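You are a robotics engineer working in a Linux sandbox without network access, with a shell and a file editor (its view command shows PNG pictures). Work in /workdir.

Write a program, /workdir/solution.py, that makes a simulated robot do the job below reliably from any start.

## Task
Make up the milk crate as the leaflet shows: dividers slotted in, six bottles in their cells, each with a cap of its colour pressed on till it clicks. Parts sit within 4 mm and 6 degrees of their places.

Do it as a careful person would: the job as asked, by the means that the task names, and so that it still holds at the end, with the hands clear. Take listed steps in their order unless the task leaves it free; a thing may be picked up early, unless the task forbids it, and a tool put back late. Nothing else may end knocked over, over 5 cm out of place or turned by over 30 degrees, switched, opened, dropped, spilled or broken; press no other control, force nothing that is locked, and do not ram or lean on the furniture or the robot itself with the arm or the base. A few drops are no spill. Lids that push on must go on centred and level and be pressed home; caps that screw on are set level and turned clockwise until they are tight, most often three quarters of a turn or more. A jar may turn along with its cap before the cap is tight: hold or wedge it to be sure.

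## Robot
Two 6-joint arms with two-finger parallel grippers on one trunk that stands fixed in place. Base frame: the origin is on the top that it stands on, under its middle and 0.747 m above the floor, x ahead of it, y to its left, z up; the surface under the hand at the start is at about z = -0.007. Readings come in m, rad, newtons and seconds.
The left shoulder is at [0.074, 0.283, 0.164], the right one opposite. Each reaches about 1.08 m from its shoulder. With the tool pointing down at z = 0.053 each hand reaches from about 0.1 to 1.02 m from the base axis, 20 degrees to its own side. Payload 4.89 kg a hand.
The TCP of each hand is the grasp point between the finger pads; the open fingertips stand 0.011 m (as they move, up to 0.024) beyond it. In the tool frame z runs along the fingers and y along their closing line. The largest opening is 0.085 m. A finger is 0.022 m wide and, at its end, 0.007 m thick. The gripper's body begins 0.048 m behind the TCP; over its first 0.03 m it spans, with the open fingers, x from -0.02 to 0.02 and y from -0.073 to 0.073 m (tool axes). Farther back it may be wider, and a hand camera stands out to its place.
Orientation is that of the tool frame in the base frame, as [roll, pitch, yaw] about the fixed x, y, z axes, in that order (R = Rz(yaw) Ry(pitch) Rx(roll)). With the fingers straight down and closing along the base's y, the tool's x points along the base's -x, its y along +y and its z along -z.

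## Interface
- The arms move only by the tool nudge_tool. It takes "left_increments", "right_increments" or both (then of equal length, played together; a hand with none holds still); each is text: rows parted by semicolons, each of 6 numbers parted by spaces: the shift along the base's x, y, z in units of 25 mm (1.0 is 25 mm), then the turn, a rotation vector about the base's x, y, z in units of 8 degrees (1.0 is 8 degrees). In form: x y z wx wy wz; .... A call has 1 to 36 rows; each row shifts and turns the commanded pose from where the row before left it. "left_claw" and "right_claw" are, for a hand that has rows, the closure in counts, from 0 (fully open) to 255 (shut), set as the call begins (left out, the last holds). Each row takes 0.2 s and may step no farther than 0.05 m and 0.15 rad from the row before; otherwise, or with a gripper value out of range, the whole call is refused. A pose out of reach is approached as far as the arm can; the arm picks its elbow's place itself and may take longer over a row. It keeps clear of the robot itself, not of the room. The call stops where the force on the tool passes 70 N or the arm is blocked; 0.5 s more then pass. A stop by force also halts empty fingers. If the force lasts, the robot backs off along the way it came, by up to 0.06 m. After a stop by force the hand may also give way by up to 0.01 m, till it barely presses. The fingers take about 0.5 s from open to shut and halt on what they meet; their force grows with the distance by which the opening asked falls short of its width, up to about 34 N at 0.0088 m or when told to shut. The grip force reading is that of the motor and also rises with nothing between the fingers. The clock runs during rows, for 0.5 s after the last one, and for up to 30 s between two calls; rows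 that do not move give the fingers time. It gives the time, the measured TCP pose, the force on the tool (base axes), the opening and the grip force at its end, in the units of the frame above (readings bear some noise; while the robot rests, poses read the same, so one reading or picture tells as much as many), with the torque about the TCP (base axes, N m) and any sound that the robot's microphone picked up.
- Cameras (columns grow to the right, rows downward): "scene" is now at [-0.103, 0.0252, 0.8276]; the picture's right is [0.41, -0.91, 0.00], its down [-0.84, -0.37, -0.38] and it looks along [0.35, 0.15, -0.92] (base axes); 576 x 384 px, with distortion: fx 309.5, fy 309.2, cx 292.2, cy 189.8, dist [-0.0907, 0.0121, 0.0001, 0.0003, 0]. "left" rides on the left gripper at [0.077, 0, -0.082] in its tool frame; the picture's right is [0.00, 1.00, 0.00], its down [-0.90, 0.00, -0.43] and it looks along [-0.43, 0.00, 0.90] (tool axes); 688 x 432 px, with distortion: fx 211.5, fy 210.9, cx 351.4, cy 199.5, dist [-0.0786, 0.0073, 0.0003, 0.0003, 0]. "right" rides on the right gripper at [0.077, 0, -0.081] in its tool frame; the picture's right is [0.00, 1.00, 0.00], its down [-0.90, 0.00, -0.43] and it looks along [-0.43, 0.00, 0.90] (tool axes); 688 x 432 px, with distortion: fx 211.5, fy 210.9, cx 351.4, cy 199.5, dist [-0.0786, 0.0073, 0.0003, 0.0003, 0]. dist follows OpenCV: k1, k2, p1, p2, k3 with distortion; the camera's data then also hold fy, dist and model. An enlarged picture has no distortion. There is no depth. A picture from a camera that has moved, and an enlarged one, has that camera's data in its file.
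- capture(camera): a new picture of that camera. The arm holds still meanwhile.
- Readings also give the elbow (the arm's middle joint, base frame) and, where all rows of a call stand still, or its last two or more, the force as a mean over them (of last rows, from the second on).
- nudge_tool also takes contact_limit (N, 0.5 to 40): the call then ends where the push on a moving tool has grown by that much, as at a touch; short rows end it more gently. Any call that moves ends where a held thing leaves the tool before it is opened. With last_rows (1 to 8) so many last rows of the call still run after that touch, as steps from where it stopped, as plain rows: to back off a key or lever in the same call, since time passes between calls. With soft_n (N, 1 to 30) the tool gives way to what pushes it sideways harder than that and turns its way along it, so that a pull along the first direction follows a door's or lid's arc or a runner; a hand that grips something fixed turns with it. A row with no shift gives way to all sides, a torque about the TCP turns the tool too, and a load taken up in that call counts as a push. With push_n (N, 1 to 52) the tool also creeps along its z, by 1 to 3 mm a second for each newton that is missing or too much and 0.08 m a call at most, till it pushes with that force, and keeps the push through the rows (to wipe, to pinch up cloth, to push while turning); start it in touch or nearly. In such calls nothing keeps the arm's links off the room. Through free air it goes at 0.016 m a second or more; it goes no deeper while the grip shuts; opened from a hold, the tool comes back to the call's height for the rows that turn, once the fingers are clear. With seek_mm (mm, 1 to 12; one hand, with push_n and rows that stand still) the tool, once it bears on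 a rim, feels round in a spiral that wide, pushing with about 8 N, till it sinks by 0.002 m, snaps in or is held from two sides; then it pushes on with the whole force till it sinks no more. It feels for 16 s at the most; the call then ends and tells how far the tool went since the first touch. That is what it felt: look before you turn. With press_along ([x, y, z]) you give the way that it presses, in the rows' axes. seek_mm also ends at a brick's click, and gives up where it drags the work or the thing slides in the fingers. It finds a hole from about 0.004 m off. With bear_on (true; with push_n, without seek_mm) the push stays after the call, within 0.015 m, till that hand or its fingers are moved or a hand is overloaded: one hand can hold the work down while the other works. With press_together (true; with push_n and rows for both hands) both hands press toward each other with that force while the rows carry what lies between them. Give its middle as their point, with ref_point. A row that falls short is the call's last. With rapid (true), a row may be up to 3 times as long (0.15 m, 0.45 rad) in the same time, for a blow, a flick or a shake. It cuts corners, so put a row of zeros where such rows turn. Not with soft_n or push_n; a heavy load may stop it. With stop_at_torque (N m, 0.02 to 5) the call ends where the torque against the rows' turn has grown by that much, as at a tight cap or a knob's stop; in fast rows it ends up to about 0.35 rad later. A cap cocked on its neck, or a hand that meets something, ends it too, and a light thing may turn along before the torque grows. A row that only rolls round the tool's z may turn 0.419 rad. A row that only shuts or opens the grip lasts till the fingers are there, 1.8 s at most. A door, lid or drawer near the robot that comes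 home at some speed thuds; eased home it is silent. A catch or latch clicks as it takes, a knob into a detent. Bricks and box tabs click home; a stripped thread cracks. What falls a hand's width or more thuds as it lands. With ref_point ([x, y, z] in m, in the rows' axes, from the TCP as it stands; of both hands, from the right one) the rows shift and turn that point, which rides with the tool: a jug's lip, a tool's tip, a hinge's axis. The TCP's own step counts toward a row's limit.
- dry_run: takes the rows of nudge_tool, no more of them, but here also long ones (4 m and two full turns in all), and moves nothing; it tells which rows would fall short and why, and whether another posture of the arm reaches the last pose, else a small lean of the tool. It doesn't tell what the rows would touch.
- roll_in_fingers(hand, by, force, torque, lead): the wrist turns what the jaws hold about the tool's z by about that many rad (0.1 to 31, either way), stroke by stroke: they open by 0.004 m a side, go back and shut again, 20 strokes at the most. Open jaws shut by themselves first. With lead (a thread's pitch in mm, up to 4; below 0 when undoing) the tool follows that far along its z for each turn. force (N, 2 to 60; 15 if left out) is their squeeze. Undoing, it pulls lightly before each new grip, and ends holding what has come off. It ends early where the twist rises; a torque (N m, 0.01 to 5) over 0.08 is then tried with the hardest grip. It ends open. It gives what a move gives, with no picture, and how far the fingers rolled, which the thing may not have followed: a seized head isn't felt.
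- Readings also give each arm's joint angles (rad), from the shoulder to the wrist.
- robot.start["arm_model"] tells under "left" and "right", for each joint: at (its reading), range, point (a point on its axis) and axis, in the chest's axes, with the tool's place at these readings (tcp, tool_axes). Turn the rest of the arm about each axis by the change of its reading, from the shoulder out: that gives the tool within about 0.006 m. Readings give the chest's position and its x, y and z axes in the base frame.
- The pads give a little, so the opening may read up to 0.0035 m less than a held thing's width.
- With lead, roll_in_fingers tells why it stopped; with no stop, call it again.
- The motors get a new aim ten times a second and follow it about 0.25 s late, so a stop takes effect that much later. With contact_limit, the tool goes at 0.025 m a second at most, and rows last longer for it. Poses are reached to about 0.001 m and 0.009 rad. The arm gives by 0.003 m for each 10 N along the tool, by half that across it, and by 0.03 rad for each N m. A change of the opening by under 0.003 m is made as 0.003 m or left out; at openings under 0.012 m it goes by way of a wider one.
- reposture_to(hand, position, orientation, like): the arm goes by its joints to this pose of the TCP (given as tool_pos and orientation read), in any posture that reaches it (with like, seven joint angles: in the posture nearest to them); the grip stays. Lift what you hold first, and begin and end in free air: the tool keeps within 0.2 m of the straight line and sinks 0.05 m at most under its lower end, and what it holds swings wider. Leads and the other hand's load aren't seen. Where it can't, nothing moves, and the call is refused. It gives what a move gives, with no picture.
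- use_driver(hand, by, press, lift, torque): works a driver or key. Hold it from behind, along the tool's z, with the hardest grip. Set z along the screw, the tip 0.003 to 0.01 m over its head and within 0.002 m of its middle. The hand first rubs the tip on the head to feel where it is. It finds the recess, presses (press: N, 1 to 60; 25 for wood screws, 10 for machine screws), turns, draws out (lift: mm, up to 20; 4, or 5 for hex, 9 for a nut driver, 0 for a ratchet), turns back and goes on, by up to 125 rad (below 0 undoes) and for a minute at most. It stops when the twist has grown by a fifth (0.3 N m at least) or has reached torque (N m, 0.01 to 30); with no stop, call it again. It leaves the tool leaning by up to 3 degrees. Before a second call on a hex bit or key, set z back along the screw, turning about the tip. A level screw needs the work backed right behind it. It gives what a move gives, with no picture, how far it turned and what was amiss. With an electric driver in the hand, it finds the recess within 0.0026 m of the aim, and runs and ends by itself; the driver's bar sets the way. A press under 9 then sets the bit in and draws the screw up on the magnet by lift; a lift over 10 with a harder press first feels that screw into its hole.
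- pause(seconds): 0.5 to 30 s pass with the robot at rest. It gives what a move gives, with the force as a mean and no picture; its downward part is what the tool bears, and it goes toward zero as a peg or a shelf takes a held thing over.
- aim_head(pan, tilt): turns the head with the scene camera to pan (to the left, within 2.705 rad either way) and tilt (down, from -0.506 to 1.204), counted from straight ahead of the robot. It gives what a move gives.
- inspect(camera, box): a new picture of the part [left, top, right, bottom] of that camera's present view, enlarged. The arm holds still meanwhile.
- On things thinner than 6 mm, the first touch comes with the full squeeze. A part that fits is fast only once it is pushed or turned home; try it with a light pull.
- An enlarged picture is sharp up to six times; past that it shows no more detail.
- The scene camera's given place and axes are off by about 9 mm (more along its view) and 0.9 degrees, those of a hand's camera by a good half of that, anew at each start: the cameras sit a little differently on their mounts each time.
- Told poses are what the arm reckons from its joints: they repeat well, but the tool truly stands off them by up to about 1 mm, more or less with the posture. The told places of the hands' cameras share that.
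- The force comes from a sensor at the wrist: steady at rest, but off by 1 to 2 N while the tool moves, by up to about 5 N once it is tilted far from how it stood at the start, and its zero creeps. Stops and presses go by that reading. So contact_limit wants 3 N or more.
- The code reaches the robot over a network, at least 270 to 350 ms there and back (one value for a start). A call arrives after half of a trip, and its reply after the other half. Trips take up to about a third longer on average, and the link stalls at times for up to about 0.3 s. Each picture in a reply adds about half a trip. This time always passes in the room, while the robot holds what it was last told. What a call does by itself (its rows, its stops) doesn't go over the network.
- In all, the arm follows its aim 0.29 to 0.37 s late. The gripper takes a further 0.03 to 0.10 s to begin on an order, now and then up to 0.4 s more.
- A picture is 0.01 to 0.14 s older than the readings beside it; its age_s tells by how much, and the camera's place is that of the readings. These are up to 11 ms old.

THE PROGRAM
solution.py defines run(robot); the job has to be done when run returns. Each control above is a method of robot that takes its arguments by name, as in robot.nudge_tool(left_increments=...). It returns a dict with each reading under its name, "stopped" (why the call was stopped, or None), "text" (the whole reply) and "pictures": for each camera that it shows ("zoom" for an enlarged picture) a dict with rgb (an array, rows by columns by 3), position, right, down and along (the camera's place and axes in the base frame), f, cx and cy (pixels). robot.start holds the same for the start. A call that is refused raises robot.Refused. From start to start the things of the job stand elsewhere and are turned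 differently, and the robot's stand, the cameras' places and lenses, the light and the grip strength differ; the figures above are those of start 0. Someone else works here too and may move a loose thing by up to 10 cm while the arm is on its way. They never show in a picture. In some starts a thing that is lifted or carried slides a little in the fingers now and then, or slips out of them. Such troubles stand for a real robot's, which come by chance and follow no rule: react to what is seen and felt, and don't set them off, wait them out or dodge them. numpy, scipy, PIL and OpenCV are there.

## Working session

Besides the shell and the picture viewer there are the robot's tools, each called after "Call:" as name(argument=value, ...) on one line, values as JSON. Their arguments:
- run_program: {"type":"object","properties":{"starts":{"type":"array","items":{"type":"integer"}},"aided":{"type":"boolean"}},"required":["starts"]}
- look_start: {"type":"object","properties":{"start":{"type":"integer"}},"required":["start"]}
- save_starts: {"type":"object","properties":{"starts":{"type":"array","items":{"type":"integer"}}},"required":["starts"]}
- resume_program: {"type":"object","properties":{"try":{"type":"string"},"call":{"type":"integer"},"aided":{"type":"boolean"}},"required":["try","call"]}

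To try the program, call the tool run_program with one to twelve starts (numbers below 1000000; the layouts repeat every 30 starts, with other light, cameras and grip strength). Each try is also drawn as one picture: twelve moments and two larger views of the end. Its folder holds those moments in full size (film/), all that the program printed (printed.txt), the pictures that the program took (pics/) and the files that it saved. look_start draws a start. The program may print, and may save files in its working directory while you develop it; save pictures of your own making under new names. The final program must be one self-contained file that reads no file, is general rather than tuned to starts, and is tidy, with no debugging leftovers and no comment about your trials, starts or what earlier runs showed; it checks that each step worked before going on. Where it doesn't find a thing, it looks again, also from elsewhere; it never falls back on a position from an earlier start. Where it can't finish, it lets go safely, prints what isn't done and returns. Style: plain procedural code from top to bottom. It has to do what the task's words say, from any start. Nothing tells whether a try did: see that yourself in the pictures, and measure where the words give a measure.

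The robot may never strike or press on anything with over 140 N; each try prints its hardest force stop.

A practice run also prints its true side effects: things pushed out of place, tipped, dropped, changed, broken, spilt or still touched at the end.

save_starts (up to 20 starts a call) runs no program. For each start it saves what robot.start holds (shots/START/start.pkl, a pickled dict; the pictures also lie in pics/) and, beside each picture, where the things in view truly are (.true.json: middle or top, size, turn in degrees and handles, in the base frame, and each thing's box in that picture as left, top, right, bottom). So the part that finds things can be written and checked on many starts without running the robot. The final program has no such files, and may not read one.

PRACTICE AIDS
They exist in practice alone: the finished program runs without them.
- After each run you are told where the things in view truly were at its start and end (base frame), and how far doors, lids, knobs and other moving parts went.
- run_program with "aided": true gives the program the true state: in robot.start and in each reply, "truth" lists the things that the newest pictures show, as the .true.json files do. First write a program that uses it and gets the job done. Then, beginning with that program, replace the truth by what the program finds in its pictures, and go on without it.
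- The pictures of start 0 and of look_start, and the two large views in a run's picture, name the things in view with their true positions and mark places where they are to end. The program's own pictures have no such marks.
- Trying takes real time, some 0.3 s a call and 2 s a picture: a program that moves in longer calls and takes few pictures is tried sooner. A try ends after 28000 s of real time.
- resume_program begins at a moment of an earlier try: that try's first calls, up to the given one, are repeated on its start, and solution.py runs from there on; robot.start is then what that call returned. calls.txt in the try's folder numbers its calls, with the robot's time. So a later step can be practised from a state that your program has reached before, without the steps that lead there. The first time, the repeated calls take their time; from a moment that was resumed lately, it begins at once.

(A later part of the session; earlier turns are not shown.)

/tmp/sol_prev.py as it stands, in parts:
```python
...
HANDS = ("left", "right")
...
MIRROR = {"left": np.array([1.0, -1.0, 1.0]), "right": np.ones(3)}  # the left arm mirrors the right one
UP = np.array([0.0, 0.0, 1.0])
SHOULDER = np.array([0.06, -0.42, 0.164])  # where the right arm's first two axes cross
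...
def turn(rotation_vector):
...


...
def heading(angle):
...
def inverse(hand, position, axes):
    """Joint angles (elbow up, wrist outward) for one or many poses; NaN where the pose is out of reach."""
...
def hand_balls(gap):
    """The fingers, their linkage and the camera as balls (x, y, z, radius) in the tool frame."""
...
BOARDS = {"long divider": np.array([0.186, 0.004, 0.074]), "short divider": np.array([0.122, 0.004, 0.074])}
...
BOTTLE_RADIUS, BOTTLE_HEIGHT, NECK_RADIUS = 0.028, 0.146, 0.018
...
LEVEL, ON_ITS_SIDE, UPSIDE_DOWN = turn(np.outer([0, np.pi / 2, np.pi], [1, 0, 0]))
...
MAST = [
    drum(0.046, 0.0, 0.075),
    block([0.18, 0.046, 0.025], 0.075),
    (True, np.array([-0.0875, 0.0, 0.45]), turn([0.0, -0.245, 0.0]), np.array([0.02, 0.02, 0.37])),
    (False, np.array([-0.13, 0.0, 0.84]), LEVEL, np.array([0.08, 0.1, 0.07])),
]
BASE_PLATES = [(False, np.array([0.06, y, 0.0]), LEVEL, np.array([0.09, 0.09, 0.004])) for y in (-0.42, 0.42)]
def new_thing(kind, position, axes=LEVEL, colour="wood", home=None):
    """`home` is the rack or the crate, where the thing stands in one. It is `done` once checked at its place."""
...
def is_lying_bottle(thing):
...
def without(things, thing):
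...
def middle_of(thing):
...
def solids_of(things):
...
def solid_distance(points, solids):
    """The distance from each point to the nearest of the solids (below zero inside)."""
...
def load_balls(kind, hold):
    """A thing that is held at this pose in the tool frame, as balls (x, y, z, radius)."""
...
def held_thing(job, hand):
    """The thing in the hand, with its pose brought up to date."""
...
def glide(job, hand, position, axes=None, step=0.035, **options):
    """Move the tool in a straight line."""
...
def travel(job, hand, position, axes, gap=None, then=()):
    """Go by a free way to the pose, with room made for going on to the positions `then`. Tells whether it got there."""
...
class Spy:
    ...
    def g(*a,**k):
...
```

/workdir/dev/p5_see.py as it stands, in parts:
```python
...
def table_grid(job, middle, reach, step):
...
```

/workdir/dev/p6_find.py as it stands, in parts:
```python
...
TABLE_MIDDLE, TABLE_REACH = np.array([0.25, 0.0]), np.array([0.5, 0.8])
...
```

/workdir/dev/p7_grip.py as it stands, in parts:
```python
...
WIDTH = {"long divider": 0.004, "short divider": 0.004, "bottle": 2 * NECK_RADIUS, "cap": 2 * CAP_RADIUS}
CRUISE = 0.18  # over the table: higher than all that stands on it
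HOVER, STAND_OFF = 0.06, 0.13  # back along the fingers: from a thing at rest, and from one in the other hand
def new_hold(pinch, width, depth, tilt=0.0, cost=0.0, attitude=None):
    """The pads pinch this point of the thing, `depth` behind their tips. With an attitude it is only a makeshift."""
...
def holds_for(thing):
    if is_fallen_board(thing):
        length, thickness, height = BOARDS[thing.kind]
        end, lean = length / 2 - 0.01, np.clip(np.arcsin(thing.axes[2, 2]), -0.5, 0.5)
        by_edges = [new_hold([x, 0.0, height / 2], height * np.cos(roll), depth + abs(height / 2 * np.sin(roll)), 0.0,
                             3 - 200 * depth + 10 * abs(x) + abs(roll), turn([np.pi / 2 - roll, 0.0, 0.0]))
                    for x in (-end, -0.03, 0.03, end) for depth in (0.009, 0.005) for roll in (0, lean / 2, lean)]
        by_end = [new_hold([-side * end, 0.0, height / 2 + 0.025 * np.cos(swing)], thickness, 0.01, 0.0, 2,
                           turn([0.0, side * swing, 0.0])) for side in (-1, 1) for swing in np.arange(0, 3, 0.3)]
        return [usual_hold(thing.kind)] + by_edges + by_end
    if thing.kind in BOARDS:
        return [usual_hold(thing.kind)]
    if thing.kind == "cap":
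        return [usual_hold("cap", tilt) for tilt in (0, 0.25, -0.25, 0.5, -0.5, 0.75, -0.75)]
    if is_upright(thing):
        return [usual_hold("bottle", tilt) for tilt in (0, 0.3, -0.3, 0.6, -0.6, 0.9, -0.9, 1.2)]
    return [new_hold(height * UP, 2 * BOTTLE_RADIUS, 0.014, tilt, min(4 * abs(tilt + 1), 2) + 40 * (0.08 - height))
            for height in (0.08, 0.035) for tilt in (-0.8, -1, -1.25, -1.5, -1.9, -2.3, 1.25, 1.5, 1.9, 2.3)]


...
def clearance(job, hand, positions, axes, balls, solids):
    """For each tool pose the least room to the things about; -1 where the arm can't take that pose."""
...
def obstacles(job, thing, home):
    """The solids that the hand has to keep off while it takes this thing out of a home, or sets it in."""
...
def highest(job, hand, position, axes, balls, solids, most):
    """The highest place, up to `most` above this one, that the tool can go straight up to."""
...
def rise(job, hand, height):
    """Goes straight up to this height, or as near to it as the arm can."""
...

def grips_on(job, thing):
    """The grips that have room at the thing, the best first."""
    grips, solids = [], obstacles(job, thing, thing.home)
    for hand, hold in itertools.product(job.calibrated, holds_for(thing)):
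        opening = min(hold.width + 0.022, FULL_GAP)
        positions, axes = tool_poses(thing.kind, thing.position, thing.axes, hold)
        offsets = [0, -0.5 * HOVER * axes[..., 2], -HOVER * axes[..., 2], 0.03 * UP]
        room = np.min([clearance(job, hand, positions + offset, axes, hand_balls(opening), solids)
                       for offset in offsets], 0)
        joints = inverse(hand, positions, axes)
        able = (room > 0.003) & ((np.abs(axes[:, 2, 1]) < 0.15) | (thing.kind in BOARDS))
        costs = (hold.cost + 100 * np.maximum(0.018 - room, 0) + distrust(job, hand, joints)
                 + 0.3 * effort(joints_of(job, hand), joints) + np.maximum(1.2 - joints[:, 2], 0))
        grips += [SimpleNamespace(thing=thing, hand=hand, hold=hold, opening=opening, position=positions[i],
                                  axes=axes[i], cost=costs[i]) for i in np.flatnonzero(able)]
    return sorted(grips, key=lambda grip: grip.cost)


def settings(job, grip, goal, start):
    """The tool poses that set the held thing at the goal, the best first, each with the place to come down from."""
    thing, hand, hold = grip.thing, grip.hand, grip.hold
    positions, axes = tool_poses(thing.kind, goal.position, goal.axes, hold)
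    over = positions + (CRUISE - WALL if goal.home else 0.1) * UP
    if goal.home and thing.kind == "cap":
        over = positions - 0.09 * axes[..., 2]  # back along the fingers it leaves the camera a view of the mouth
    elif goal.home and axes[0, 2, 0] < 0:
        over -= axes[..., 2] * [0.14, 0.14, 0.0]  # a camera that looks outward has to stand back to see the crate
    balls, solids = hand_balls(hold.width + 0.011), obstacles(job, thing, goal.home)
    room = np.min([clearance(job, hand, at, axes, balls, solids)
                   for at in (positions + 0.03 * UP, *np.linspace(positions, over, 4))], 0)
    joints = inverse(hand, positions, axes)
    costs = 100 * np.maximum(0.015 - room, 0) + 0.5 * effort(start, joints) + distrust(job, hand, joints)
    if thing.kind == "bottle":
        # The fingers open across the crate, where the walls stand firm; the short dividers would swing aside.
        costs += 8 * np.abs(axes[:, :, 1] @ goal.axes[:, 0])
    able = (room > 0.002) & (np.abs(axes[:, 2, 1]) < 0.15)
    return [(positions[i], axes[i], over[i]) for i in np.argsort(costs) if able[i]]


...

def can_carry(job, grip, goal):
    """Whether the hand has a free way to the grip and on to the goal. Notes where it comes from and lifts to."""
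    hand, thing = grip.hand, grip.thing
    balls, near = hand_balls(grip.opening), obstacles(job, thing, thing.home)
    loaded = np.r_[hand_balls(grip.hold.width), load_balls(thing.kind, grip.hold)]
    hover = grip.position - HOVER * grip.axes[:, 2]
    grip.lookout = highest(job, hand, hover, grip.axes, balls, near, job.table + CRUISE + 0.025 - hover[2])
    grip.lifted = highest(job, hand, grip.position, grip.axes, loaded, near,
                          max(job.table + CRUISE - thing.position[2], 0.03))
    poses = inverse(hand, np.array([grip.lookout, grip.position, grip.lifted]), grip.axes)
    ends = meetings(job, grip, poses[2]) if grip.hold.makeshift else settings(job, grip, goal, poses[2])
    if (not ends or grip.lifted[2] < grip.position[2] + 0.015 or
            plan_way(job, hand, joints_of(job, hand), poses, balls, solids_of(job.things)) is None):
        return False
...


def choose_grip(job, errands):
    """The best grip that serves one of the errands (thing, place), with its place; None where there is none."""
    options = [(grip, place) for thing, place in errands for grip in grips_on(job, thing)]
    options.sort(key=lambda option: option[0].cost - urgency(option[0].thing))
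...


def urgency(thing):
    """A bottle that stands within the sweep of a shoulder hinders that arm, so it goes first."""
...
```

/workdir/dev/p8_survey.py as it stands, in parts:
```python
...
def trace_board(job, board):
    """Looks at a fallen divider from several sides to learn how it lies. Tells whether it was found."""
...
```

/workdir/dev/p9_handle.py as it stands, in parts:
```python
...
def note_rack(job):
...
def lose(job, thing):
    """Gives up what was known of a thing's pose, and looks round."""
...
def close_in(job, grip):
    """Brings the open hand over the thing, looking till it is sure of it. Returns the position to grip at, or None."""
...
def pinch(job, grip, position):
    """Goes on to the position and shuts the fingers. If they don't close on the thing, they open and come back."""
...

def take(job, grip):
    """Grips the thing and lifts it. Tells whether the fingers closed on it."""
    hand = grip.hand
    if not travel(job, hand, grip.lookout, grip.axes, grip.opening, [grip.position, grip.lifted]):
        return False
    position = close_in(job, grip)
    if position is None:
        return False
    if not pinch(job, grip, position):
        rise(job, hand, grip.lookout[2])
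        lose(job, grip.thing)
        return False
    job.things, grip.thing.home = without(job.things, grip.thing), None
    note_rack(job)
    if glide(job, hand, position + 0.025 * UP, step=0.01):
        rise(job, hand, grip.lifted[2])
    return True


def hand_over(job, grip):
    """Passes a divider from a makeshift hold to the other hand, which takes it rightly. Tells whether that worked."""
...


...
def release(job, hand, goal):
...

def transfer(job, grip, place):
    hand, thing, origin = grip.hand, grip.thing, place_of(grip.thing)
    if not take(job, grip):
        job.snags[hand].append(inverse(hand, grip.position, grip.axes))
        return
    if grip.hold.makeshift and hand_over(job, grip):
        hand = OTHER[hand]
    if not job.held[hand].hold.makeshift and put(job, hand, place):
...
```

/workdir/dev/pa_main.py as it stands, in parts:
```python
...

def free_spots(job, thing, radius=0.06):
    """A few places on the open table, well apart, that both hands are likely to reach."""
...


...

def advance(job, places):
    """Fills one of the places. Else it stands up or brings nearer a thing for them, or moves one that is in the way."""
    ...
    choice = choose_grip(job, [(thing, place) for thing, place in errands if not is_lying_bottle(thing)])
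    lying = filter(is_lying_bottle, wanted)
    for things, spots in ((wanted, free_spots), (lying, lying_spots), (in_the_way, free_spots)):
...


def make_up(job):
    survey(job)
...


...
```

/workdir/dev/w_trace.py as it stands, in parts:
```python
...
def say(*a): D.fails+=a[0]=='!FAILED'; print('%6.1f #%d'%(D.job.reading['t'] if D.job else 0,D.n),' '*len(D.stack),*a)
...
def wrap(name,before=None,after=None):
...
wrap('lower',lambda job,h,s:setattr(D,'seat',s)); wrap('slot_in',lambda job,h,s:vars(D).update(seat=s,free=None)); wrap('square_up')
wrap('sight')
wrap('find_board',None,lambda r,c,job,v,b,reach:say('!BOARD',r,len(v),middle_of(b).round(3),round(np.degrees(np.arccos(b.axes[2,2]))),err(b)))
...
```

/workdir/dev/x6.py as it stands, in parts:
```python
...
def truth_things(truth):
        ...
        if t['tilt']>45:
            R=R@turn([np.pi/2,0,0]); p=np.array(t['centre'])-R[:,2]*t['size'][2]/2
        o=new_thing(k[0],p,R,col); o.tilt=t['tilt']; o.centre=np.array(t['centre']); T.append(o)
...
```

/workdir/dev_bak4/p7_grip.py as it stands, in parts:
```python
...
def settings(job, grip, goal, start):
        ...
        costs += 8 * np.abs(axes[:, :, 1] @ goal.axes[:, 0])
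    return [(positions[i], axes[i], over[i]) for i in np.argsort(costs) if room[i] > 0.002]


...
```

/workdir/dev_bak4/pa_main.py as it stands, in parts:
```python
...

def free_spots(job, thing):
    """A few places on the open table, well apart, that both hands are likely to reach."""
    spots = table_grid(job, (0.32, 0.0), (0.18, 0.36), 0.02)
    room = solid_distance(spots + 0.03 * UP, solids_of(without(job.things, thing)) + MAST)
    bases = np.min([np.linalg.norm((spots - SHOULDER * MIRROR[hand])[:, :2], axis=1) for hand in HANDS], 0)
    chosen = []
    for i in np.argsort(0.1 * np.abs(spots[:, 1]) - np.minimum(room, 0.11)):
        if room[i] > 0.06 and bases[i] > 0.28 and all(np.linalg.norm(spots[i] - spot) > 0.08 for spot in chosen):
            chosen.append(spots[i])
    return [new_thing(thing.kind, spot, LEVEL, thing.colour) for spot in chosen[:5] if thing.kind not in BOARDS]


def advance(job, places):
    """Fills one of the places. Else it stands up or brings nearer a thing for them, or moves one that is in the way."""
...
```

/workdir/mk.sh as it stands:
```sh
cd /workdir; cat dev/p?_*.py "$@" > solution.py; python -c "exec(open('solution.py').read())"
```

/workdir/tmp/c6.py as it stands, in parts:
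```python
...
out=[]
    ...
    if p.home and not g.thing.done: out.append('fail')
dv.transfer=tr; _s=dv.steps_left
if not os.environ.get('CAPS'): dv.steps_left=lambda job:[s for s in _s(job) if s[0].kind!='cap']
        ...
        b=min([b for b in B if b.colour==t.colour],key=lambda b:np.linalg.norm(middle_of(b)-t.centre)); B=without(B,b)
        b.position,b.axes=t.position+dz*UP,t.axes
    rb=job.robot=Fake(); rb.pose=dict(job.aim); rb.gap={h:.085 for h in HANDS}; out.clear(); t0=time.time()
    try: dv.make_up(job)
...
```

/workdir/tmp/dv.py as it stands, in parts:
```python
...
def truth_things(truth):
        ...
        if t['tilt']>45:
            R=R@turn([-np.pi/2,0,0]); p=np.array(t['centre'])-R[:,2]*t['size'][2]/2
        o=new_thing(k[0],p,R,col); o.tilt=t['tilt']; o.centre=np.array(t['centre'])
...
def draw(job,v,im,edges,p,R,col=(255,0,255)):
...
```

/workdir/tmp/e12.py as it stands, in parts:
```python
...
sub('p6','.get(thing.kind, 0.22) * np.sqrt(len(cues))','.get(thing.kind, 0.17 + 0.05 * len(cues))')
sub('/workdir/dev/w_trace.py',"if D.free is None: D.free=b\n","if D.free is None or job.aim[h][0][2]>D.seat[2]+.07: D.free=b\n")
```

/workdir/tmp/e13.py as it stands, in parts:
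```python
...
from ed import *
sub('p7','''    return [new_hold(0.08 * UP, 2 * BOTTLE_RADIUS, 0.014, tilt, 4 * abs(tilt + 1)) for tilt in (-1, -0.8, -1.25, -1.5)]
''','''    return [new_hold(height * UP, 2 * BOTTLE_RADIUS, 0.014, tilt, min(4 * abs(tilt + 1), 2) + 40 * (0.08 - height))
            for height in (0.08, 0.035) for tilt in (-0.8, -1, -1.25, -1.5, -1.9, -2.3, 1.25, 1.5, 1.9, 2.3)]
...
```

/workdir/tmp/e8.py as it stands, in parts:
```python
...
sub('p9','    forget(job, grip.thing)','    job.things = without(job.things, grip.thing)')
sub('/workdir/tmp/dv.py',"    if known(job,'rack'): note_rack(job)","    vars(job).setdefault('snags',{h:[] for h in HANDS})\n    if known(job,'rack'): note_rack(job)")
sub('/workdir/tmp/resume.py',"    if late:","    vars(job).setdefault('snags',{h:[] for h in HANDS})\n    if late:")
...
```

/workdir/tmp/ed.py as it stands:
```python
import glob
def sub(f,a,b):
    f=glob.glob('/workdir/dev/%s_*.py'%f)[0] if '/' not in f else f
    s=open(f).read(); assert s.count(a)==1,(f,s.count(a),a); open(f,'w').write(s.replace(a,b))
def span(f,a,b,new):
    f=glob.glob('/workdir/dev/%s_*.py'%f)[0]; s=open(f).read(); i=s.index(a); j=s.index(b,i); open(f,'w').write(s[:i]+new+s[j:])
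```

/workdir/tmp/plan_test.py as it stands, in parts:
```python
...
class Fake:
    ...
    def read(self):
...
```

```bash
cd /workdir && cat > tmp/e14.py <<'EOF'
import sys; sys.path.insert(0,'tmp')
from ed import *
sub('p7','''    return [new_hold(height * UP, 2 * BOTTLE_RADIUS, 0.014, tilt, min(4 * abs(tilt + 1), 2) + 40 * (0.08 - height))
            for height in (0.08, 0.035) for tilt in (-0.8, -1, -1.25, -1.5, -1.9, -2.3, 1.25, 1.5, 1.9, 2.3)]
''','''    return [new_hold(0.08 * UP, 2 * BOTTLE_RADIUS, 0.014, tilt, 4 * abs(tilt + 1)) for tilt in (-1, -0.8, -1.25, -1.5)]
''')
sub('p7','''    able = (room > 0.002) & (np.abs(axes[:, 2, 1]) < 0.15)
    return [(positions[i], axes[i], over[i]) for i in np.argsort(costs) if able[i]]''','''    return [(positions[i], axes[i], over[i]) for i in np.argsort(costs) if room[i] > 0.002]''')
sub('p7','''def grips_on(job, thing):
    """The grips that have room at the thing, the best first."""''','''def grips_on(job, thing, holds):
    """The grips with these holds that have room at the thing, the best first."""''')
sub('p7','itertools.product(job.calibrated, holds_for(thing))','itertools.product(job.calibrated, holds)')
sub('p7','for grip in grips_on(job, thing)]','for grip in grips_on(job, thing, holds_for(thing))]')
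span('p7','def can_carry(','    poses = inverse(hand, np.array([grip.lookout','''def lookout(job, grip):
    """Where the hand comes from to a grip, and looks at the thing first."""
    hover, solids = grip.position - HOVER * grip.axes[:, 2], obstacles(job, grip.thing, grip.thing.home)
    return highest(job, grip.hand, hover, grip.axes, hand_balls(grip.opening), solids,
                   job.table + CRUISE + 0.025 - hover[2])


def can_carry(job, grip, goal):
    """Whether the hand has a free way to the grip and on to the goal. Notes where it comes from and lifts to."""
    hand, thing = grip.hand, grip.thing
    balls, near = hand_balls(grip.opening), obstacles(job, thing, thing.home)
    loaded = np.r_[hand_balls(grip.hold.width), load_balls(thing.kind, grip.hold)]
    grip.lookout = lookout(job, grip)
    grip.lifted = highest(job, hand, grip.position, grip.axes, loaded, near,
                          max(job.table + CRUISE - thing.position[2], 0.03))
''')
span('p7','def urgency(','def urgency(','''def ways_to_draw(job, bottle):
    """Grips on a lying bottle, each with a shift over the table that brings it to where it can be stood up."""
    holds = [new_hold(height * UP, 2 * radius, 0.014, side * tilt, abs(tilt - 1.5))
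             for height, radius in ((0.018, BOTTLE_RADIUS), (0.08, BOTTLE_RADIUS), (0.135, NECK_RADIUS))
             for side in (-1, 1) for tilt in (1.1, 1.5, 1.9, 2.3)]
    grips, solids = grips_on(job, bottle, holds), obstacles(job, bottle, None)
    body = load_balls("bottle", bottle)
    for distance, angle in itertools.product((0.1, 0.2), np.arange(12) * np.pi / 6):
        way = np.outer(np.linspace(0, distance, 15), heading(angle))
        spot = new_thing("bottle", bottle.position + way[-1], bottle.axes, bottle.colour)
        room = np.min(solid_distance(body[:, :3] + way[:, None], solids + MAST + BASE_PLATES) - body[:, 3], 1)
        if (room.min() > min(room[0] - 0.001, 0.008) and room[-1] > 0.025 and
                np.all(np.abs(middle_of(spot)[:2] - TABLE_MIDDLE) < TABLE_REACH - 0.08) and
                len(grips_on(job, spot, holds_for(spot))) > 1):
            for grip in grips:
                if clearance(job, grip.hand, grip.position + way, grip.axes, hand_balls(grip.opening),
                             solids).min() > 0.003:
                    grip.lookout, grip.lifted = lookout(job, grip), grip.position + way[-1]
                    yield grip, way[-1]


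''')
span('p9','def take(','def hand_over(','''def take(job, grip):
    """Goes to the thing and grips it. Tells whether the fingers closed on it."""
    hand, position = grip.hand, None
    if travel(job, hand, grip.lookout, grip.axes, grip.opening, [grip.position, grip.lifted]):
        position = close_in(job, grip)
    if position is not None and pinch(job, grip, position):
        job.things, grip.thing.home = without(job.things, grip.thing), None
        note_rack(job)
        return True
    if position is not None:
        rise(job, hand, grip.lookout[2])
        lose(job, grip.thing)
    job.snags[hand].append(inverse(hand, grip.position, grip.axes))
    return False


''')
sub('p9','''    if not take(job, grip):
        job.snags[hand].append(inverse(hand, grip.position, grip.axes))
        return
''','''    if not take(job, grip):
        return
    if glide(job, hand, job.aim[hand][0] + 0.025 * UP, step=0.01):
        rise(job, hand, grip.lifted[2])
''')
sub('p9','''def transfer(job, grip, place):
''','''def draw(job, grip, way):
    """Draws a lying bottle along just over the table. Lifted by one end, it would swing in the fingers."""
    if take(job, grip):
        for step in (0.002 * UP, way, -0.002 * UP):
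            glide(job, grip.hand, job.aim[grip.hand][0] + step, step=0.012)
        release(job, grip.hand, held_thing(job, grip.hand))


def transfer(job, grip, place):
    """Brings the thing to the place. Where that fails, it is set aside or put back."""
''')
span('pa','def free_spots(','def advance(','''def free_spots(job, thing):
    """A few places on the open table, well apart, that both hands are likely to reach."""
    spots = table_grid(job, (0.32, 0.0), (0.18, 0.36), 0.02)
    room = solid_distance(spots + 0.03 * UP, solids_of(without(job.things, thing)) + MAST)
    bases = np.min([np.linalg.norm((spots - SHOULDER * MIRROR[hand])[:, :2], axis=1) for hand in HANDS], 0)
    chosen = []
    for i in np.argsort(0.1 * np.abs(spots[:, 1]) - np.minimum(room, 0.11)):
        if room[i] > 0.06 and bases[i] > 0.28 and all(np.linalg.norm(spots[i] - spot) > 0.08 for spot in chosen):
            chosen.append(spots[i])
    return [new_thing(thing.kind, spot, LEVEL, thing.colour) for spot in chosen[:5] if thing.kind not in BOARDS]


''')
span('pa','    lying = filter(','def make_up(','''    choice = choice or choose_grip(job, [(thing, spot) for thing in wanted for spot in free_spots(job, thing)])
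    if not choice:
        for bottle in filter(is_lying_bottle, wanted):
            for grip, way in ways_to_draw(job, bottle):
                draw(job, grip, way)
                return True
    choice = choice or choose_grip(job, [(thing, spot) for thing in in_the_way for spot in free_spots(job, thing)])
    if choice:
        transfer(job, *choice)
    return bool(choice)


''')
EOF
python tmp/e14.py; sh mk.sh; python - <<'EOF'
s=open('/workdir/tmp/dv.py').read().replace("R=R@turn([-np.pi/2,0,0])","R=R@turn([np.pi/2,0,0])"); open('/workdir/tmp/dv.py','w').write(s)
s=open('/workdir/tmp/c6.py').read().replace("dv.transfer=tr;","_d=dv.draw; dv.draw=lambda j,g,w:(out.append('DRAW%s w%.3f c%.1f %s'%(g.hand[0],g.hold.width,g.hold.cost,w[:2].round(2))),_d(j,g,w))\ndv.transfer=tr;").replace("b.position,b.axes=t.position+dz*UP,t.axes","b.position,b.axes=t.position+dz*UP,t.axes\n        if os.environ.get('FLIP') and t.tilt>45: b.axes=turn(np.pi*UP)@t.axes; b.position=t.centre+dz*UP-.073*b.axes[:,2]"); open('/workdir/tmp/c6.py','w').write(s)
EOF
export OMP_NUM_THREADS=1 OPENBLAS_NUM_THREADS=1
python tmp/c6.py 15 3015 3045 3075 3195 3225 3285 3345 3375 3405 3465 3525 12 3001 3061 3091 3036 3066 3004 3064 3154 > tmp/o1.txt 2>&1 & FLIP=1 python tmp/c6.py 15 3015 3045 3075 3195 3225 3285 3345 3375 3405 3465 3525 12 3001 3061 3091 3036 3066 3004 3064 3154 > tmp/o2.txt 2>&1; wait; paste tmp/o1.txt tmp/o2.txt
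```

```text
15 15 OK DRAWr w0.036 c0.4 [0.09 0.05] br:stand0.0 9 s	15 15 OK DRAWr w0.056 c0.4 [0.09 0.05] bl:stand1.0 9 s
3015 15 OK DRAWr w0.056 c0.4 [0.09 0.05] bl:stand1.0 8 s	3015 15 OK br:stand0.0 6 s
3045 15 OK br:stand1.0 7 s	3045 15 OK bl:stand0.0 10 s
3075 15 OK bl:stand1.0 9 s	3075 15 OK br:stand0.0 6 s
3195 15 OK DRAWr w0.056 c0.8 [0.09 0.05] bl:stand1.0 9 s	3195 15 OK DRAWr w0.036 c0.4 [0.09 0.05] br:stand0.0 8 s
3225 15 OK DRAWr w0.036 c0.4 [0.05 0.09] br:stand0.0 9 s	3225 15 OK DRAWr w0.056 c0.4 [0.  0.1] bl:stand0.0 10 s
3285 15 OK bl:stand1.0 10 s	3285 15 OK br:stand0.0 6 s
3345 15 OK br:stand0.0 7 s	3345 15 OK bl:stand0.0 12 s
3375 15 OK br:stand0.0 7 s	3375 15 OK bl:stand1.0 12 s
3405 15 OK bl:stand1.0 9 s	3405 15 OK br:stand0.0 8 s
3465 15 OK br:stand0.0 6 s	3465 15 OK bl:stand0.8 20 s
3525 15 OK DRAWr w0.056 c0.4 [0.09 0.05] bl:stand1.0 8 s	3525 15 OK DRAWr w0.036 c0.4 [0.09 0.05] br:stand0.0 9 s
12 12 OK DRAWl w0.056 c0.4 [ 0.05 -0.09] br:stand0.0 8 s	12 12 OK bl:stand0.8 6 s
3001 1 OK bl:stand0.0 bl:stand0.0 7 s	3001 1 OK br:stand1.0 br:stand1.0 7 s
3061 1 OK bl:stand0.0 bl:stand2.0 7 s	3061 1 OK bl:stand1.0 br:stand1.0 10 s
3091 1 OK bl:stand0.0 br:stand1.0 7 s	3091 1 OK br:stand0.0 br:stand1.0 9 s
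3036 6 OK bl:stand0.0 7 s	3036 6 OK br:stand1.0 6 s
3066 6 OK bl:stand0.0 6 s	3066 6 OK br:stand2.0 7 s
3004 4 OK bl:2.4 br:stand0.0 6 s	3004 4 OK bl:2.4 bl:stand0.0 9 s
3064 4 OK bl:2.4 DRAWl w0.056 c0.0 [ 0.05 -0.09] br:stand1.0 8 s	3064 4 OK bl:2.4 bl:stand0.0 9 s
3154 4 OK bl:2.4 br:stand1.0 6 s	3154 4 OK bl:2.4 bl:stand0.0 10 s
```

```bash
cd /workdir && cat > tmp/e15.py <<'EOF'
import sys; sys.path.insert(0,'tmp')
from ed import *
span('p7','def ways_to_draw(','def urgency(','''def choose_draw(job, bottle):
    """A grip on a lying bottle that draws it over the table to where it can be stood up; None where there is none."""
    holds = [new_hold(height * UP, 2 * radius, 0.014, side * tilt, abs(tilt - 1.5))
             for height, radius in ((0.018, BOTTLE_RADIUS), (0.08, BOTTLE_RADIUS), (0.135, NECK_RADIUS))
             for side in (-1, 1) for tilt in (1.1, 1.5, 1.9, 2.3)]
    grips, solids, body = grips_on(job, bottle, holds), obstacles(job, bottle, None), load_balls("bottle", bottle)
    for distance, angle in itertools.product((0.1, 0.2), np.arange(12) * np.pi / 6):
        way = np.outer(np.linspace(0, distance, 15), heading(angle))
        spot = new_thing("bottle", bottle.position + way[-1], bottle.axes, bottle.colour)
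        room = np.min(solid_distance(body[:, :3] + way[:, None], solids + MAST + BASE_PLATES) - body[:, 3], 1)
        is_free = room.min() > min(room[0] - 0.001, 0.008) and room[-1] > 0.025
        on_table = np.all(np.abs(middle_of(spot)[:2] - TABLE_MIDDLE) < TABLE_REACH - 0.08)
        if not (is_free and on_table and len(grips_on(job, spot, holds_for(spot))) > 1):
            continue
        for grip in grips:
            room = clearance(job, grip.hand, grip.position + way, grip.axes, hand_balls(grip.opening), solids)
            if room.min() > 0.003:
                grip.lookout, grip.onward = lookout(job, grip), grip.position + way[-1]
                return grip
    return None


''')
span('p9','def draw(','def transfer(','''def draw(job, bottle):
    """Draws a lying bottle out of a corner, just over the table: lifted by an end, it would swing in the fingers."""
    grip = choose_draw(job, bottle)
    if grip and take(job, grip):
        for way in (0.002 * UP, grip.onward - grip.position, -0.002 * UP):
            glide(job, grip.hand, job.aim[grip.hand][0] + way, step=0.012)
        release(job, grip.hand, held_thing(job, grip.hand))
    return grip is not None


''')
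span('pa','def advance(','def make_up(','''def run_errand(job, errands):
    """Takes on the easiest of the errands (thing, place). Tells whether there was a way to try one."""
    choice = choose_grip(job, errands)
    if choice:
        transfer(job, *choice)
    return choice is not None


def set_aside(job, things):
    return run_errand(job, [(thing, spot) for thing in things for spot in free_spots(job, thing)])


def advance(job, places):
    """Fills one of the places. Else it stands up or brings nearer a thing for them, or moves one that is in the way."""
    loose = [thing for thing in job.things if not thing.done and thing.kind in WIDTH]
    for board in list(filter(is_fallen_board, loose)):
        if not trace_board(job, board):
            loose = without(loose, board)
    errands = [(thing, place) for thing in loose for place in places
               if (thing.kind, thing.colour) == (place.kind, place.colour)]
    wanted = [thing for thing in loose if any(thing is other for other, _ in errands)]
    in_the_way = [thing for thing in loose
                  if urgency(thing) or solid_distance(thing.position, solids_of(without(wanted, thing))) < 0.07]
    return (run_errand(job, [(thing, place) for thing, place in errands if not is_lying_bottle(thing)]) or
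            set_aside(job, wanted) or any(draw(job, bottle) for bottle in filter(is_lying_bottle, wanted)) or
            set_aside(job, in_the_way))


''')
EOF
python tmp/e15.py; sed -i 's/grip\.lifted/grip.onward/g' dev/p?_*.py; python - <<'EOF'
s=open('/workdir/dev/w_trace.py').read().replace("wrap('sight')","wrap('sight'); wrap('choose_draw',None,lambda r,c,job,b:say('!DRAW',r and (r.hand,r.hold.width,round(r.hold.cost,1),(r.onward-r.position).round(2))))"); open('/workdir/dev/w_trace.py','w').write(s)
s=open('/workdir/tmp/c6.py').read(); a=s.index('_d=dv.draw'); b=s.index('dv.transfer=tr;'); s=s[:a]+"_d=dv.draw; dv.draw=lambda j,b:out.append('DRAW') or _d(j,b)\n"+s[b:]; open('/workdir/tmp/c6.py','w').write(s)
EOF
sh mk.sh dev/w_trace.py; awk 'length>120{print FILENAME": "FNR": "length}' dev/p?_*.py; python tmp/c6.py 3225
```

```text
3225 15 OK DRAW br:stand0.0 8 s
```

Call:
run_program(starts=[3015,3225,3195,3064,12,3066,3061], aided=true)

```text
start 3015: the program ran to its end; ended at 903 s after 475 calls; force stops 0; side effects: none; picture: runs/043_start3015/film.png
truly, at the start (base frame, m): milk crate middle [0.328, 0.096, 0.024], turned -48.0 degrees; long divider middle [0.461, -0.131, 0.036], turned -76.0 degrees; short divider middle [0.374, -0.153, 0.036], turned -76.0 degrees; short divider middle [0.418, -0.142, 0.036], turned -76.0 degrees; whole milk bottle middle [0.147, 0.094, 0.064], turned -52.0 degrees; whole milk bottle middle [0.327, 0.326, 0.064], turned -167.0 degrees; semi-skimmed milk bottle middle [0.211, 0.439, 0.064], turned 133.0 degrees; semi-skimmed milk bottle middle [0.189, 0.331, 0.064], turned -12.0 degrees; skimmed milk bottle middle [0.001, 0.109, 0.019], turned -53.0 degrees; skimmed milk bottle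 middle [0.309, 0.443, 0.064], turned -114.0 degrees; blue bottle cap middle [0.285, -0.102, -0.002], turned 62.0 degrees; blue bottle cap middle [0.216, -0.223, -0.002], turned -137.0 degrees; green bottle cap middle [0.312, -0.221, -0.002], turned -66.0 degrees; green bottle cap middle [0.125, -0.147, -0.002], turned -126.0 degrees; red bottle cap middle [0.109, -0.028, -0.002], turned 11.0 degrees; red bottle cap middle [0.333, -0.317, -0.002], turned -137.0 degrees
truly, at the end (base frame, m): milk crate middle [0.328, 0.096, 0.024], turned -47.0 degrees; long divider middle [0.328, 0.095, 0.036], turned -47.0 degrees; short divider middle [0.307, 0.119, 0.036], turned 43.0 degrees; short divider middle [0.35, 0.071, 0.036], turned -137.0 degrees; whole milk bottle middle [0.308, 0.164, 0.072], turned -72.0 degrees; whole milk bottle middle [0.261, 0.12, 0.072], turned 177.0 degrees; semi-skimmed milk bottle middle [0.305, 0.073, 0.072], turned 113.0 degrees; semi-skimmed milk bottle middle [0.352, 0.115, 0.072], turned -60.0 degrees; skimmed milk bottle middle [0.347, 0.025, 0.072], turned 25.0 degrees; skimmed milk bottle middle [0.394, 0.069, 0.072], turned -118.0 degrees; blue bottle cap middle [0.308, 0.164, 0.141], turned 102.0 degrees; blue bottle cap middle [0.261, 0.12, 0.141], turned -79.0 degrees; green bottle cap middle [0.352, 0.115, 0.141], turned -39.0 degrees; green bottle cap middle [0.305, 0.073, 0.141], turned -141.0 degrees; red bottle cap middle [0.347, 0.025, 0.141], turned 25.0 degrees; red bottle cap middle [0.394, 0.069, 0.141], turned -95.0 degrees

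start 3225: the program ran to its end; ended at 893 s after 473 calls; force stops 0; side effects: none; picture: runs/043_start3225/film.png
truly, at the start (base frame, m): milk crate middle [0.328, 0.096, 0.026], turned -48.0 degrees; long divider middle [0.461, -0.131, 0.038], turned -76.0 degrees; short divider middle [0.374, -0.153, 0.038], turned -76.0 degrees; short divider middle [0.418, -0.142, 0.038], turned -76.0 degrees; whole milk bottle middle [0.147, 0.094, 0.066], turned -52.0 degrees; whole milk bottle middle [0.327, 0.326, 0.066], turned -167.0 degrees; semi-skimmed milk bottle middle [0.211, 0.439, 0.066], turned 133.0 degrees; semi-skimmed milk bottle middle [0.189, 0.331, 0.066], turned -12.0 degrees; skimmed milk bottle middle [-0.007, 0.083, 0.021], turned 123.0 degrees; skimmed milk bottle middle [0.309, 0.443, 0.066], turned -114.0 degrees; blue bottle cap middle [0.285, -0.102, 0.0], turned 62.0 degrees; blue bottle cap middle [0.216, -0.223, 0.0], turned -137.0 degrees; green bottle cap middle [0.312, -0.221, 0.0], turned -66.0 degrees; green bottle cap middle [0.125, -0.147, 0.0], turned -126.0 degrees; red bottle cap middle [0.109, -0.028, 0.0], turned 11.0 degrees; red bottle cap middle [0.333, -0.317, 0.0], turned -137.0 degrees
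truly, at the end (base frame, m): milk crate middle [0.329, 0.096, 0.026], turned -48.0 degrees; long divider middle [0.329, 0.096, 0.038], turned -47.0 degrees; short divider middle [0.307, 0.12, 0.038], turned 43.0 degrees; short divider middle [0.351, 0.073, 0.038], turned -138.0 degrees; whole milk bottle middle [0.31, 0.164, 0.074], turned -63.0 degrees; whole milk bottle middle [0.262, 0.122, 0.074], turned 179.0 degrees; semi-skimmed milk bottle middle [0.304, 0.074, 0.074], turned 126.0 degrees; semi-skimmed milk bottle middle [0.354, 0.118, 0.074], turned -61.0 degrees; skimmed milk bottle middle [0.349, 0.026, 0.074], turned -33.0 degrees; skimmed milk bottle middle [0.397, 0.07, 0.074], turned -113.0 degrees; blue bottle cap middle [0.31, 0.164, 0.144], turned 77.0 degrees; blue bottle cap middle [0.262, 0.122, 0.144], turned -137.0 degrees; green bottle cap middle [0.354, 0.118, 0.144], turned -35.0 degrees; green bottle cap middle [0.304, 0.074, 0.144], turned -100.0 degrees; red bottle cap middle [0.349, 0.026, 0.144], turned 38.0 degrees; red bottle cap middle [0.397, 0.07, 0.144], turned -92.0 degrees

start 3195: the program ran to its end; ended at 1011 s after 515 calls; force stops 0; side effects: none; picture: runs/043_start3195/film.png
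truly, at the start (base frame, m): milk crate middle [0.328, 0.096, 0.03], turned -48.0 degrees; long divider middle [0.461, -0.131, 0.042], turned -76.0 degrees; short divider middle [0.374, -0.153, 0.042], turned -76.0 degrees; short divider middle [0.418, -0.142, 0.042], turned -76.0 degrees; whole milk bottle middle [0.147, 0.094, 0.07], turned -52.0 degrees; whole milk bottle middle [0.327, 0.326, 0.07], turned -167.0 degrees; semi-skimmed milk bottle middle [0.211, 0.439, 0.07], turned 133.0 degrees; semi-skimmed milk bottle middle [0.189, 0.331, 0.07], turned -12.0 degrees; skimmed milk bottle middle [-0.059, 0.095, 0.025], turned -58.0 degrees; skimmed milk bottle middle [0.309, 0.443, 0.07], turned -114.0 degrees; blue bottle cap middle [0.285, -0.102, 0.004], turned 62.0 degrees; blue bottle cap middle [0.216, -0.223, 0.004], turned -137.0 degrees; green bottle cap middle [0.312, -0.221, 0.004], turned -66.0 degrees; green bottle cap middle [0.125, -0.147, 0.004], turned -126.0 degrees; red bottle cap middle [0.109, -0.028, 0.004], turned 11.0 degrees; red bottle cap middle [0.333, -0.317, 0.004], turned -137.0 degrees
truly, at the end (base frame, m): milk crate middle [0.327, 0.095, 0.03], turned -48.0 degrees; long divider middle [0.328, 0.095, 0.042], turned -48.0 degrees; short divider middle [0.349, 0.07, 0.042], turned -140.0 degrees; short divider middle [0.306, 0.119, 0.042], turned -138.0 degrees; whole milk bottle middle [0.308, 0.164, 0.078], turned -67.0 degrees; whole milk bottle middle [0.262, 0.12, 0.078], turned -170.0 degrees; semi-skimmed milk bottle middle [0.304, 0.072, 0.078], turned -53.0 degrees; semi-skimmed milk bottle middle [0.353, 0.113, 0.078], turned -14.0 degrees; skimmed milk bottle middle [0.347, 0.025, 0.078], turned 178.0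 degrees; skimmed milk bottle middle [0.394, 0.069, 0.078], turned -115.0 degrees; blue bottle cap middle [0.308, 0.164, 0.147], turned 88.0 degrees; blue bottle cap middle [0.262, 0.12, 0.147], turned -64.0 degrees; green bottle cap middle [0.353, 0.113, 0.147], turned -42.0 degrees; green bottle cap middle [0.304, 0.072, 0.147], turned -138.0 degrees; red bottle cap middle [0.347, 0.025, 0.147], turned 42.0 degrees; red bottle cap middle [0.394, 0.069, 0.147], turned -94.0 degrees

start 3064: the program ran to its end; ended at 862 s after 454 calls; force stops 0; side effects: none; picture: runs/043_start3064/film.png
truly, at the start (base frame, m): milk crate middle [0.263, 0.161, 0.026], turned -174.0 degrees; long divider middle [0.399, -0.111, 0.038], turned -60.0 degrees; short divider middle [0.32, -0.155, 0.038], turned -60.0 degrees; short divider middle [0.36, -0.133, 0.038], turned -60.0 degrees; whole milk bottle middle [0.427, 0.414, 0.066], turned 95.0 degrees; whole milk bottle middle [0.233, 0.306, 0.066], turned -99.0 degrees; semi-skimmed milk bottle middle [0.078, 0.165, 0.066], turned 24.0 degrees; semi-skimmed milk bottle middle [0.228, 0.438, 0.066], turned 13.0 degrees; skimmed milk bottle middle [0.048, 0.546, 0.066], turned 54.0 degrees; skimmed milk bottle middle [-0.179, 0.379, 0.02], turned 107.0 degrees; blue bottle cap middle [0.184, -0.203, 0.0], turned -104.0 degrees; blue bottle cap middle [0.289, 0.036, 0.0], turned 67.0 degrees; green bottle cap middle [0.382, 0.04, 0.0], turned 104.0 degrees; green bottle cap middle [0.27, -0.312, 0.0], turned 148.0 degrees; red bottle cap middle [0.209, -0.049, 0.0], turned -12.0 degrees; red bottle cap middle [0.094, -0.061, 0.0], turned 31.0 degrees
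truly, at the end (base frame, m): milk crate middle [0.263, 0.161, 0.026], turned -174.0 degrees; long divider middle [0.264, 0.161, 0.038], turned 6.0 degrees; short divider middle [0.232, 0.158, 0.038], turned -84.0 degrees; short divider middle [0.296, 0.165, 0.038], turned -84.0 degrees; whole milk bottle middle [0.201, 0.121, 0.074], turned 75.0 degrees; whole milk bottle middle [0.196, 0.188, 0.074], turned -108.0 degrees; semi-skimmed milk bottle middle [0.266, 0.127, 0.074], turned 44.0 degrees; semi-skimmed milk bottle middle [0.261, 0.193, 0.074], turned 90.0 degrees; skimmed milk bottle middle [0.326, 0.198, 0.074], turned 2.0 degrees; skimmed milk bottle middle [0.331, 0.135, 0.074], turned 66.0 degrees; blue bottle cap middle [0.196, 0.188, 0.144], turned -69.0 degrees; blue bottle cap middle [0.201, 0.121, 0.144], turned 46.0 degrees; green bottle cap middle [0.261, 0.193, 0.144], turned 109.0 degrees; green bottle cap middle [0.266, 0.127, 0.144], turned -158.0 degrees; red bottle cap middle [0.326, 0.198, 0.144], turned -6.0 degrees; red bottle cap middle [0.331, 0.135, 0.144], turned 126.0 degrees

start 12: the program ran to its end; ended at 891 s after 480 calls; force stops 0; side effects: none; picture: runs/043_start12/film.png
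truly, at the start (base frame, m): milk crate middle [0.305, -0.029, 0.03], turned -88.0 degrees; long divider middle [0.478, -0.295, 0.042], turned -87.0 degrees; short divider middle [0.388, -0.3, 0.042], turned -87.0 degrees; short divider middle [0.433, -0.298, 0.042], turned -87.0 degrees; whole milk bottle middle [0.456, 0.248, 0.07], turned -88.0 degrees; whole milk bottle middle [0.163, 0.185, 0.07], turned 125.0 degrees; semi-skimmed milk bottle middle [0.224, 0.421, 0.025], turned -56.0 degrees; semi-skimmed milk bottle middle [0.332, 0.319, 0.07], turned 65.0 degrees; skimmed milk bottle middle [0.178, -0.054, 0.07], turned -113.0 degrees; skimmed milk bottle middle [0.359, 0.218, 0.07], turned -46.0 degrees; blue bottle cap middle [0.422, 0.116, 0.004], turned 0.0 degrees; blue bottle cap middle [0.37, -0.172, 0.004], turned -174.0 degrees; green bottle cap middle [0.235, -0.272, 0.004], turned -32.0 degrees; red bottle cap middle [0.114, 0.044, 0.004], turned -131.0 degrees; red bottle cap middle [0.34, -0.449, 0.004], turned -18.0 degrees; divider rack middle [0.433, -0.298, 0.009], turned -87.0 degrees
truly, at the end (base frame, m): milk crate middle [0.305, -0.029, 0.03], turned -88.0 degrees; long divider middle [0.305, -0.03, 0.042], turned -88.0 degrees; short divider middle [0.303, 0.003, 0.042], turned 3.0 degrees; short divider middle [0.305, -0.062, 0.042], turned 2.0 degrees; whole milk bottle middle [0.335, 0.036, 0.078], turned -128.0 degrees; whole milk bottle middle [0.27, 0.033, 0.078], turned 102.0 degrees; semi-skimmed milk bottle middle [0.272, -0.03, 0.078], turned -177.0 degrees; semi-skimmed milk bottle middle [0.336, -0.029, 0.078], turned 53.0 degrees; skimmed milk bottle middle [0.339, -0.092, 0.078], turned 143.0 degrees; skimmed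 milk bottle middle [0.274, -0.095, 0.078], turned -71.0 degrees; blue bottle cap middle [0.335, 0.036, 0.148], turned -12.0 degrees; blue bottle cap middle [0.27, 0.033, 0.148], turned -111.0 degrees; green bottle cap middle [0.272, -0.03, 0.148], turned 99.0 degrees; green bottle cap middle [0.336, -0.029, 0.148], turned -14.0 degrees; red bottle cap middle [0.274, -0.095, 0.148], turned -170.0 degrees; red bottle cap middle [0.339, -0.092, 0.148], turned 92.0 degrees

start 3066: the program ran to its end; ended at 837 s after 456 calls; force stops 0; side effects: none; picture: runs/043_start3066/film.png
truly, at the start (base frame, m): milk crate middle [0.239, -0.082, 0.024], turned -23.0 degrees; long divider middle [0.482, -0.294, 0.036], turned -79.0 degrees; short divider middle [0.394, -0.312, 0.036], turned -79.0 degrees; short divider middle [0.438, -0.303, 0.036], turned -79.0 degrees; whole milk bottle middle [0.23, 0.337, 0.018], turned 108.0 degrees; whole milk bottle middle [0.414, 0.041, 0.064], turned 42.0 degrees; semi-skimmed milk bottle middle [0.324, 0.209, 0.064], turned -117.0 degrees; semi-skimmed milk bottle middle [0.445, 0.237, 0.064], turned -93.0 degrees; skimmed milk bottle middle [0.118, 0.077, 0.064], turned -75.0 degrees; skimmed milk bottle middle [0.244, 0.088, 0.064], turned -137.0 degrees; blue bottle cap middle [0.304, -0.285, -0.002], turned 50.0 degrees; blue bottle cap middle [0.219, -0.269, -0.002], turned 89.0 degrees; green bottle cap middle [0.148, -0.277, -0.002], turned 17.0 degrees; green bottle cap middle [0.424, -0.121, -0.002], turned 43.0 degrees; red bottle cap middle [0.178, -0.459, -0.002], turned -176.0 degrees; red bottle cap middle [0.32, -0.389, -0.002], turned 80.0 degrees
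truly, at the end (base frame, m): milk crate middle [0.24, -0.082, 0.024], turned -23.0 degrees; long divider middle [0.241, -0.082, 0.036], turned -23.0 degrees; short divider middle [0.212, -0.069, 0.036], turned -113.0 degrees; short divider middle [0.27, -0.095, 0.036], turned -113.0 degrees; whole milk bottle middle [0.167, -0.087, 0.072], turned 82.0 degrees; whole milk bottle middle [0.193, -0.028, 0.072], turned 45.0 degrees; semi-skimmed milk bottle middle [0.229, -0.112, 0.072], turned -157.0 degrees; semi-skimmed milk bottle middle [0.253, -0.053, 0.072], turned 156.0 degrees; skimmed milk bottle middle [0.31, -0.078, 0.072], turned 172.0 degrees; skimmed milk bottle middle [0.287, -0.136, 0.072], turned -144.0 degrees; blue bottle cap middle [0.167, -0.087, 0.141], turned 62.0 degrees; blue bottle cap middle [0.193, -0.028, 0.141], turned 96.0 degrees; green bottle cap middle [0.229, -0.112, 0.141], turned 24.0 degrees; green bottle cap middle [0.253, -0.053, 0.141], turned 39.0 degrees; red bottle cap middle [0.287, -0.136, 0.141], turned 131.0 degrees; red bottle cap middle [0.31, -0.078, 0.141], turned 100.0 degrees

start 3061: the program ran to its end; ended at 906 s after 474 calls; force stops 0; side effects: none; picture: runs/043_start3061/film.png
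truly, at the start (base frame, m): milk crate middle [0.299, -0.011, 0.033], turned -72.0 degrees; long divider middle [0.448, -0.216, 0.045], turned -77.0 degrees; short divider middle [0.36, -0.235, 0.045], turned -77.0 degrees; short divider middle [0.404, -0.225, 0.045], turned -77.0 degrees; whole milk bottle middle [0.034, 0.152, 0.073], turned -130.0 degrees; whole milk bottle middle [0.151, -0.031, 0.073], turned 167.0 degrees; semi-skimmed milk bottle middle [0.169, 0.123, 0.028], turned 62.0 degrees; semi-skimmed milk bottle middle [0.41, 0.236, 0.073], turned -78.0 degrees; skimmed milk bottle middle [0.324, 0.283, 0.028], turned 129.0 degrees; skimmed milk bottle middle [0.433, 0.32, 0.073], turned 14.0 degrees; blue bottle cap middle [0.442, 0.072, 0.007], turned 18.0 degrees; blue bottle cap middle [0.104, 0.084, 0.007], turned 35.0 degrees; green bottle cap middle [0.457, -0.028, 0.007], turned 18.0 degrees; green bottle cap middle [0.207, -0.24, 0.007], turned 111.0 degrees; red bottle cap middle [0.338, -0.354, 0.007], turned -3.0 degrees; red bottle cap middle [0.179, -0.141, 0.007], turned 54.0 degrees
truly, at the end (base frame, m): milk crate middle [0.299, -0.011, 0.033], turned -72.0 degrees; long divider middle [0.3, -0.011, 0.045], turned -72.0 degrees; short divider middle [0.29, 0.02, 0.045], turned 18.0 degrees; short divider middle [0.31, -0.042, 0.045], turned 18.0 degrees; whole milk bottle middle [0.248, 0.04, 0.081], turned -112.0 degrees; whole milk bottle middle [0.31, 0.06, 0.081], turned 62.0 degrees; semi-skimmed milk bottle middle [0.269, -0.02, 0.081], turned 78.0 degrees; semi-skimmed milk bottle middle [0.33, 0.0, 0.081], turned -116.0 degrees; skimmed milk bottle middle [0.288, -0.083, 0.081], turned 73.0 degrees; skimmed milk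 bottle middle [0.35, -0.061, 0.081], turned 25.0 degrees; blue bottle cap middle [0.31, 0.06, 0.15], turned 6.0 degrees; blue bottle cap middle [0.248, 0.04, 0.15], turned 44.0 degrees; green bottle cap middle [0.33, 0.0, 0.15], turned 20.0 degrees; green bottle cap middle [0.269, -0.02, 0.15], turned 133.0 degrees; red bottle cap middle [0.288, -0.083, 0.15], turned 4.0 degrees; red bottle cap middle [0.35, -0.061, 0.15], turned 72.0 degrees
```

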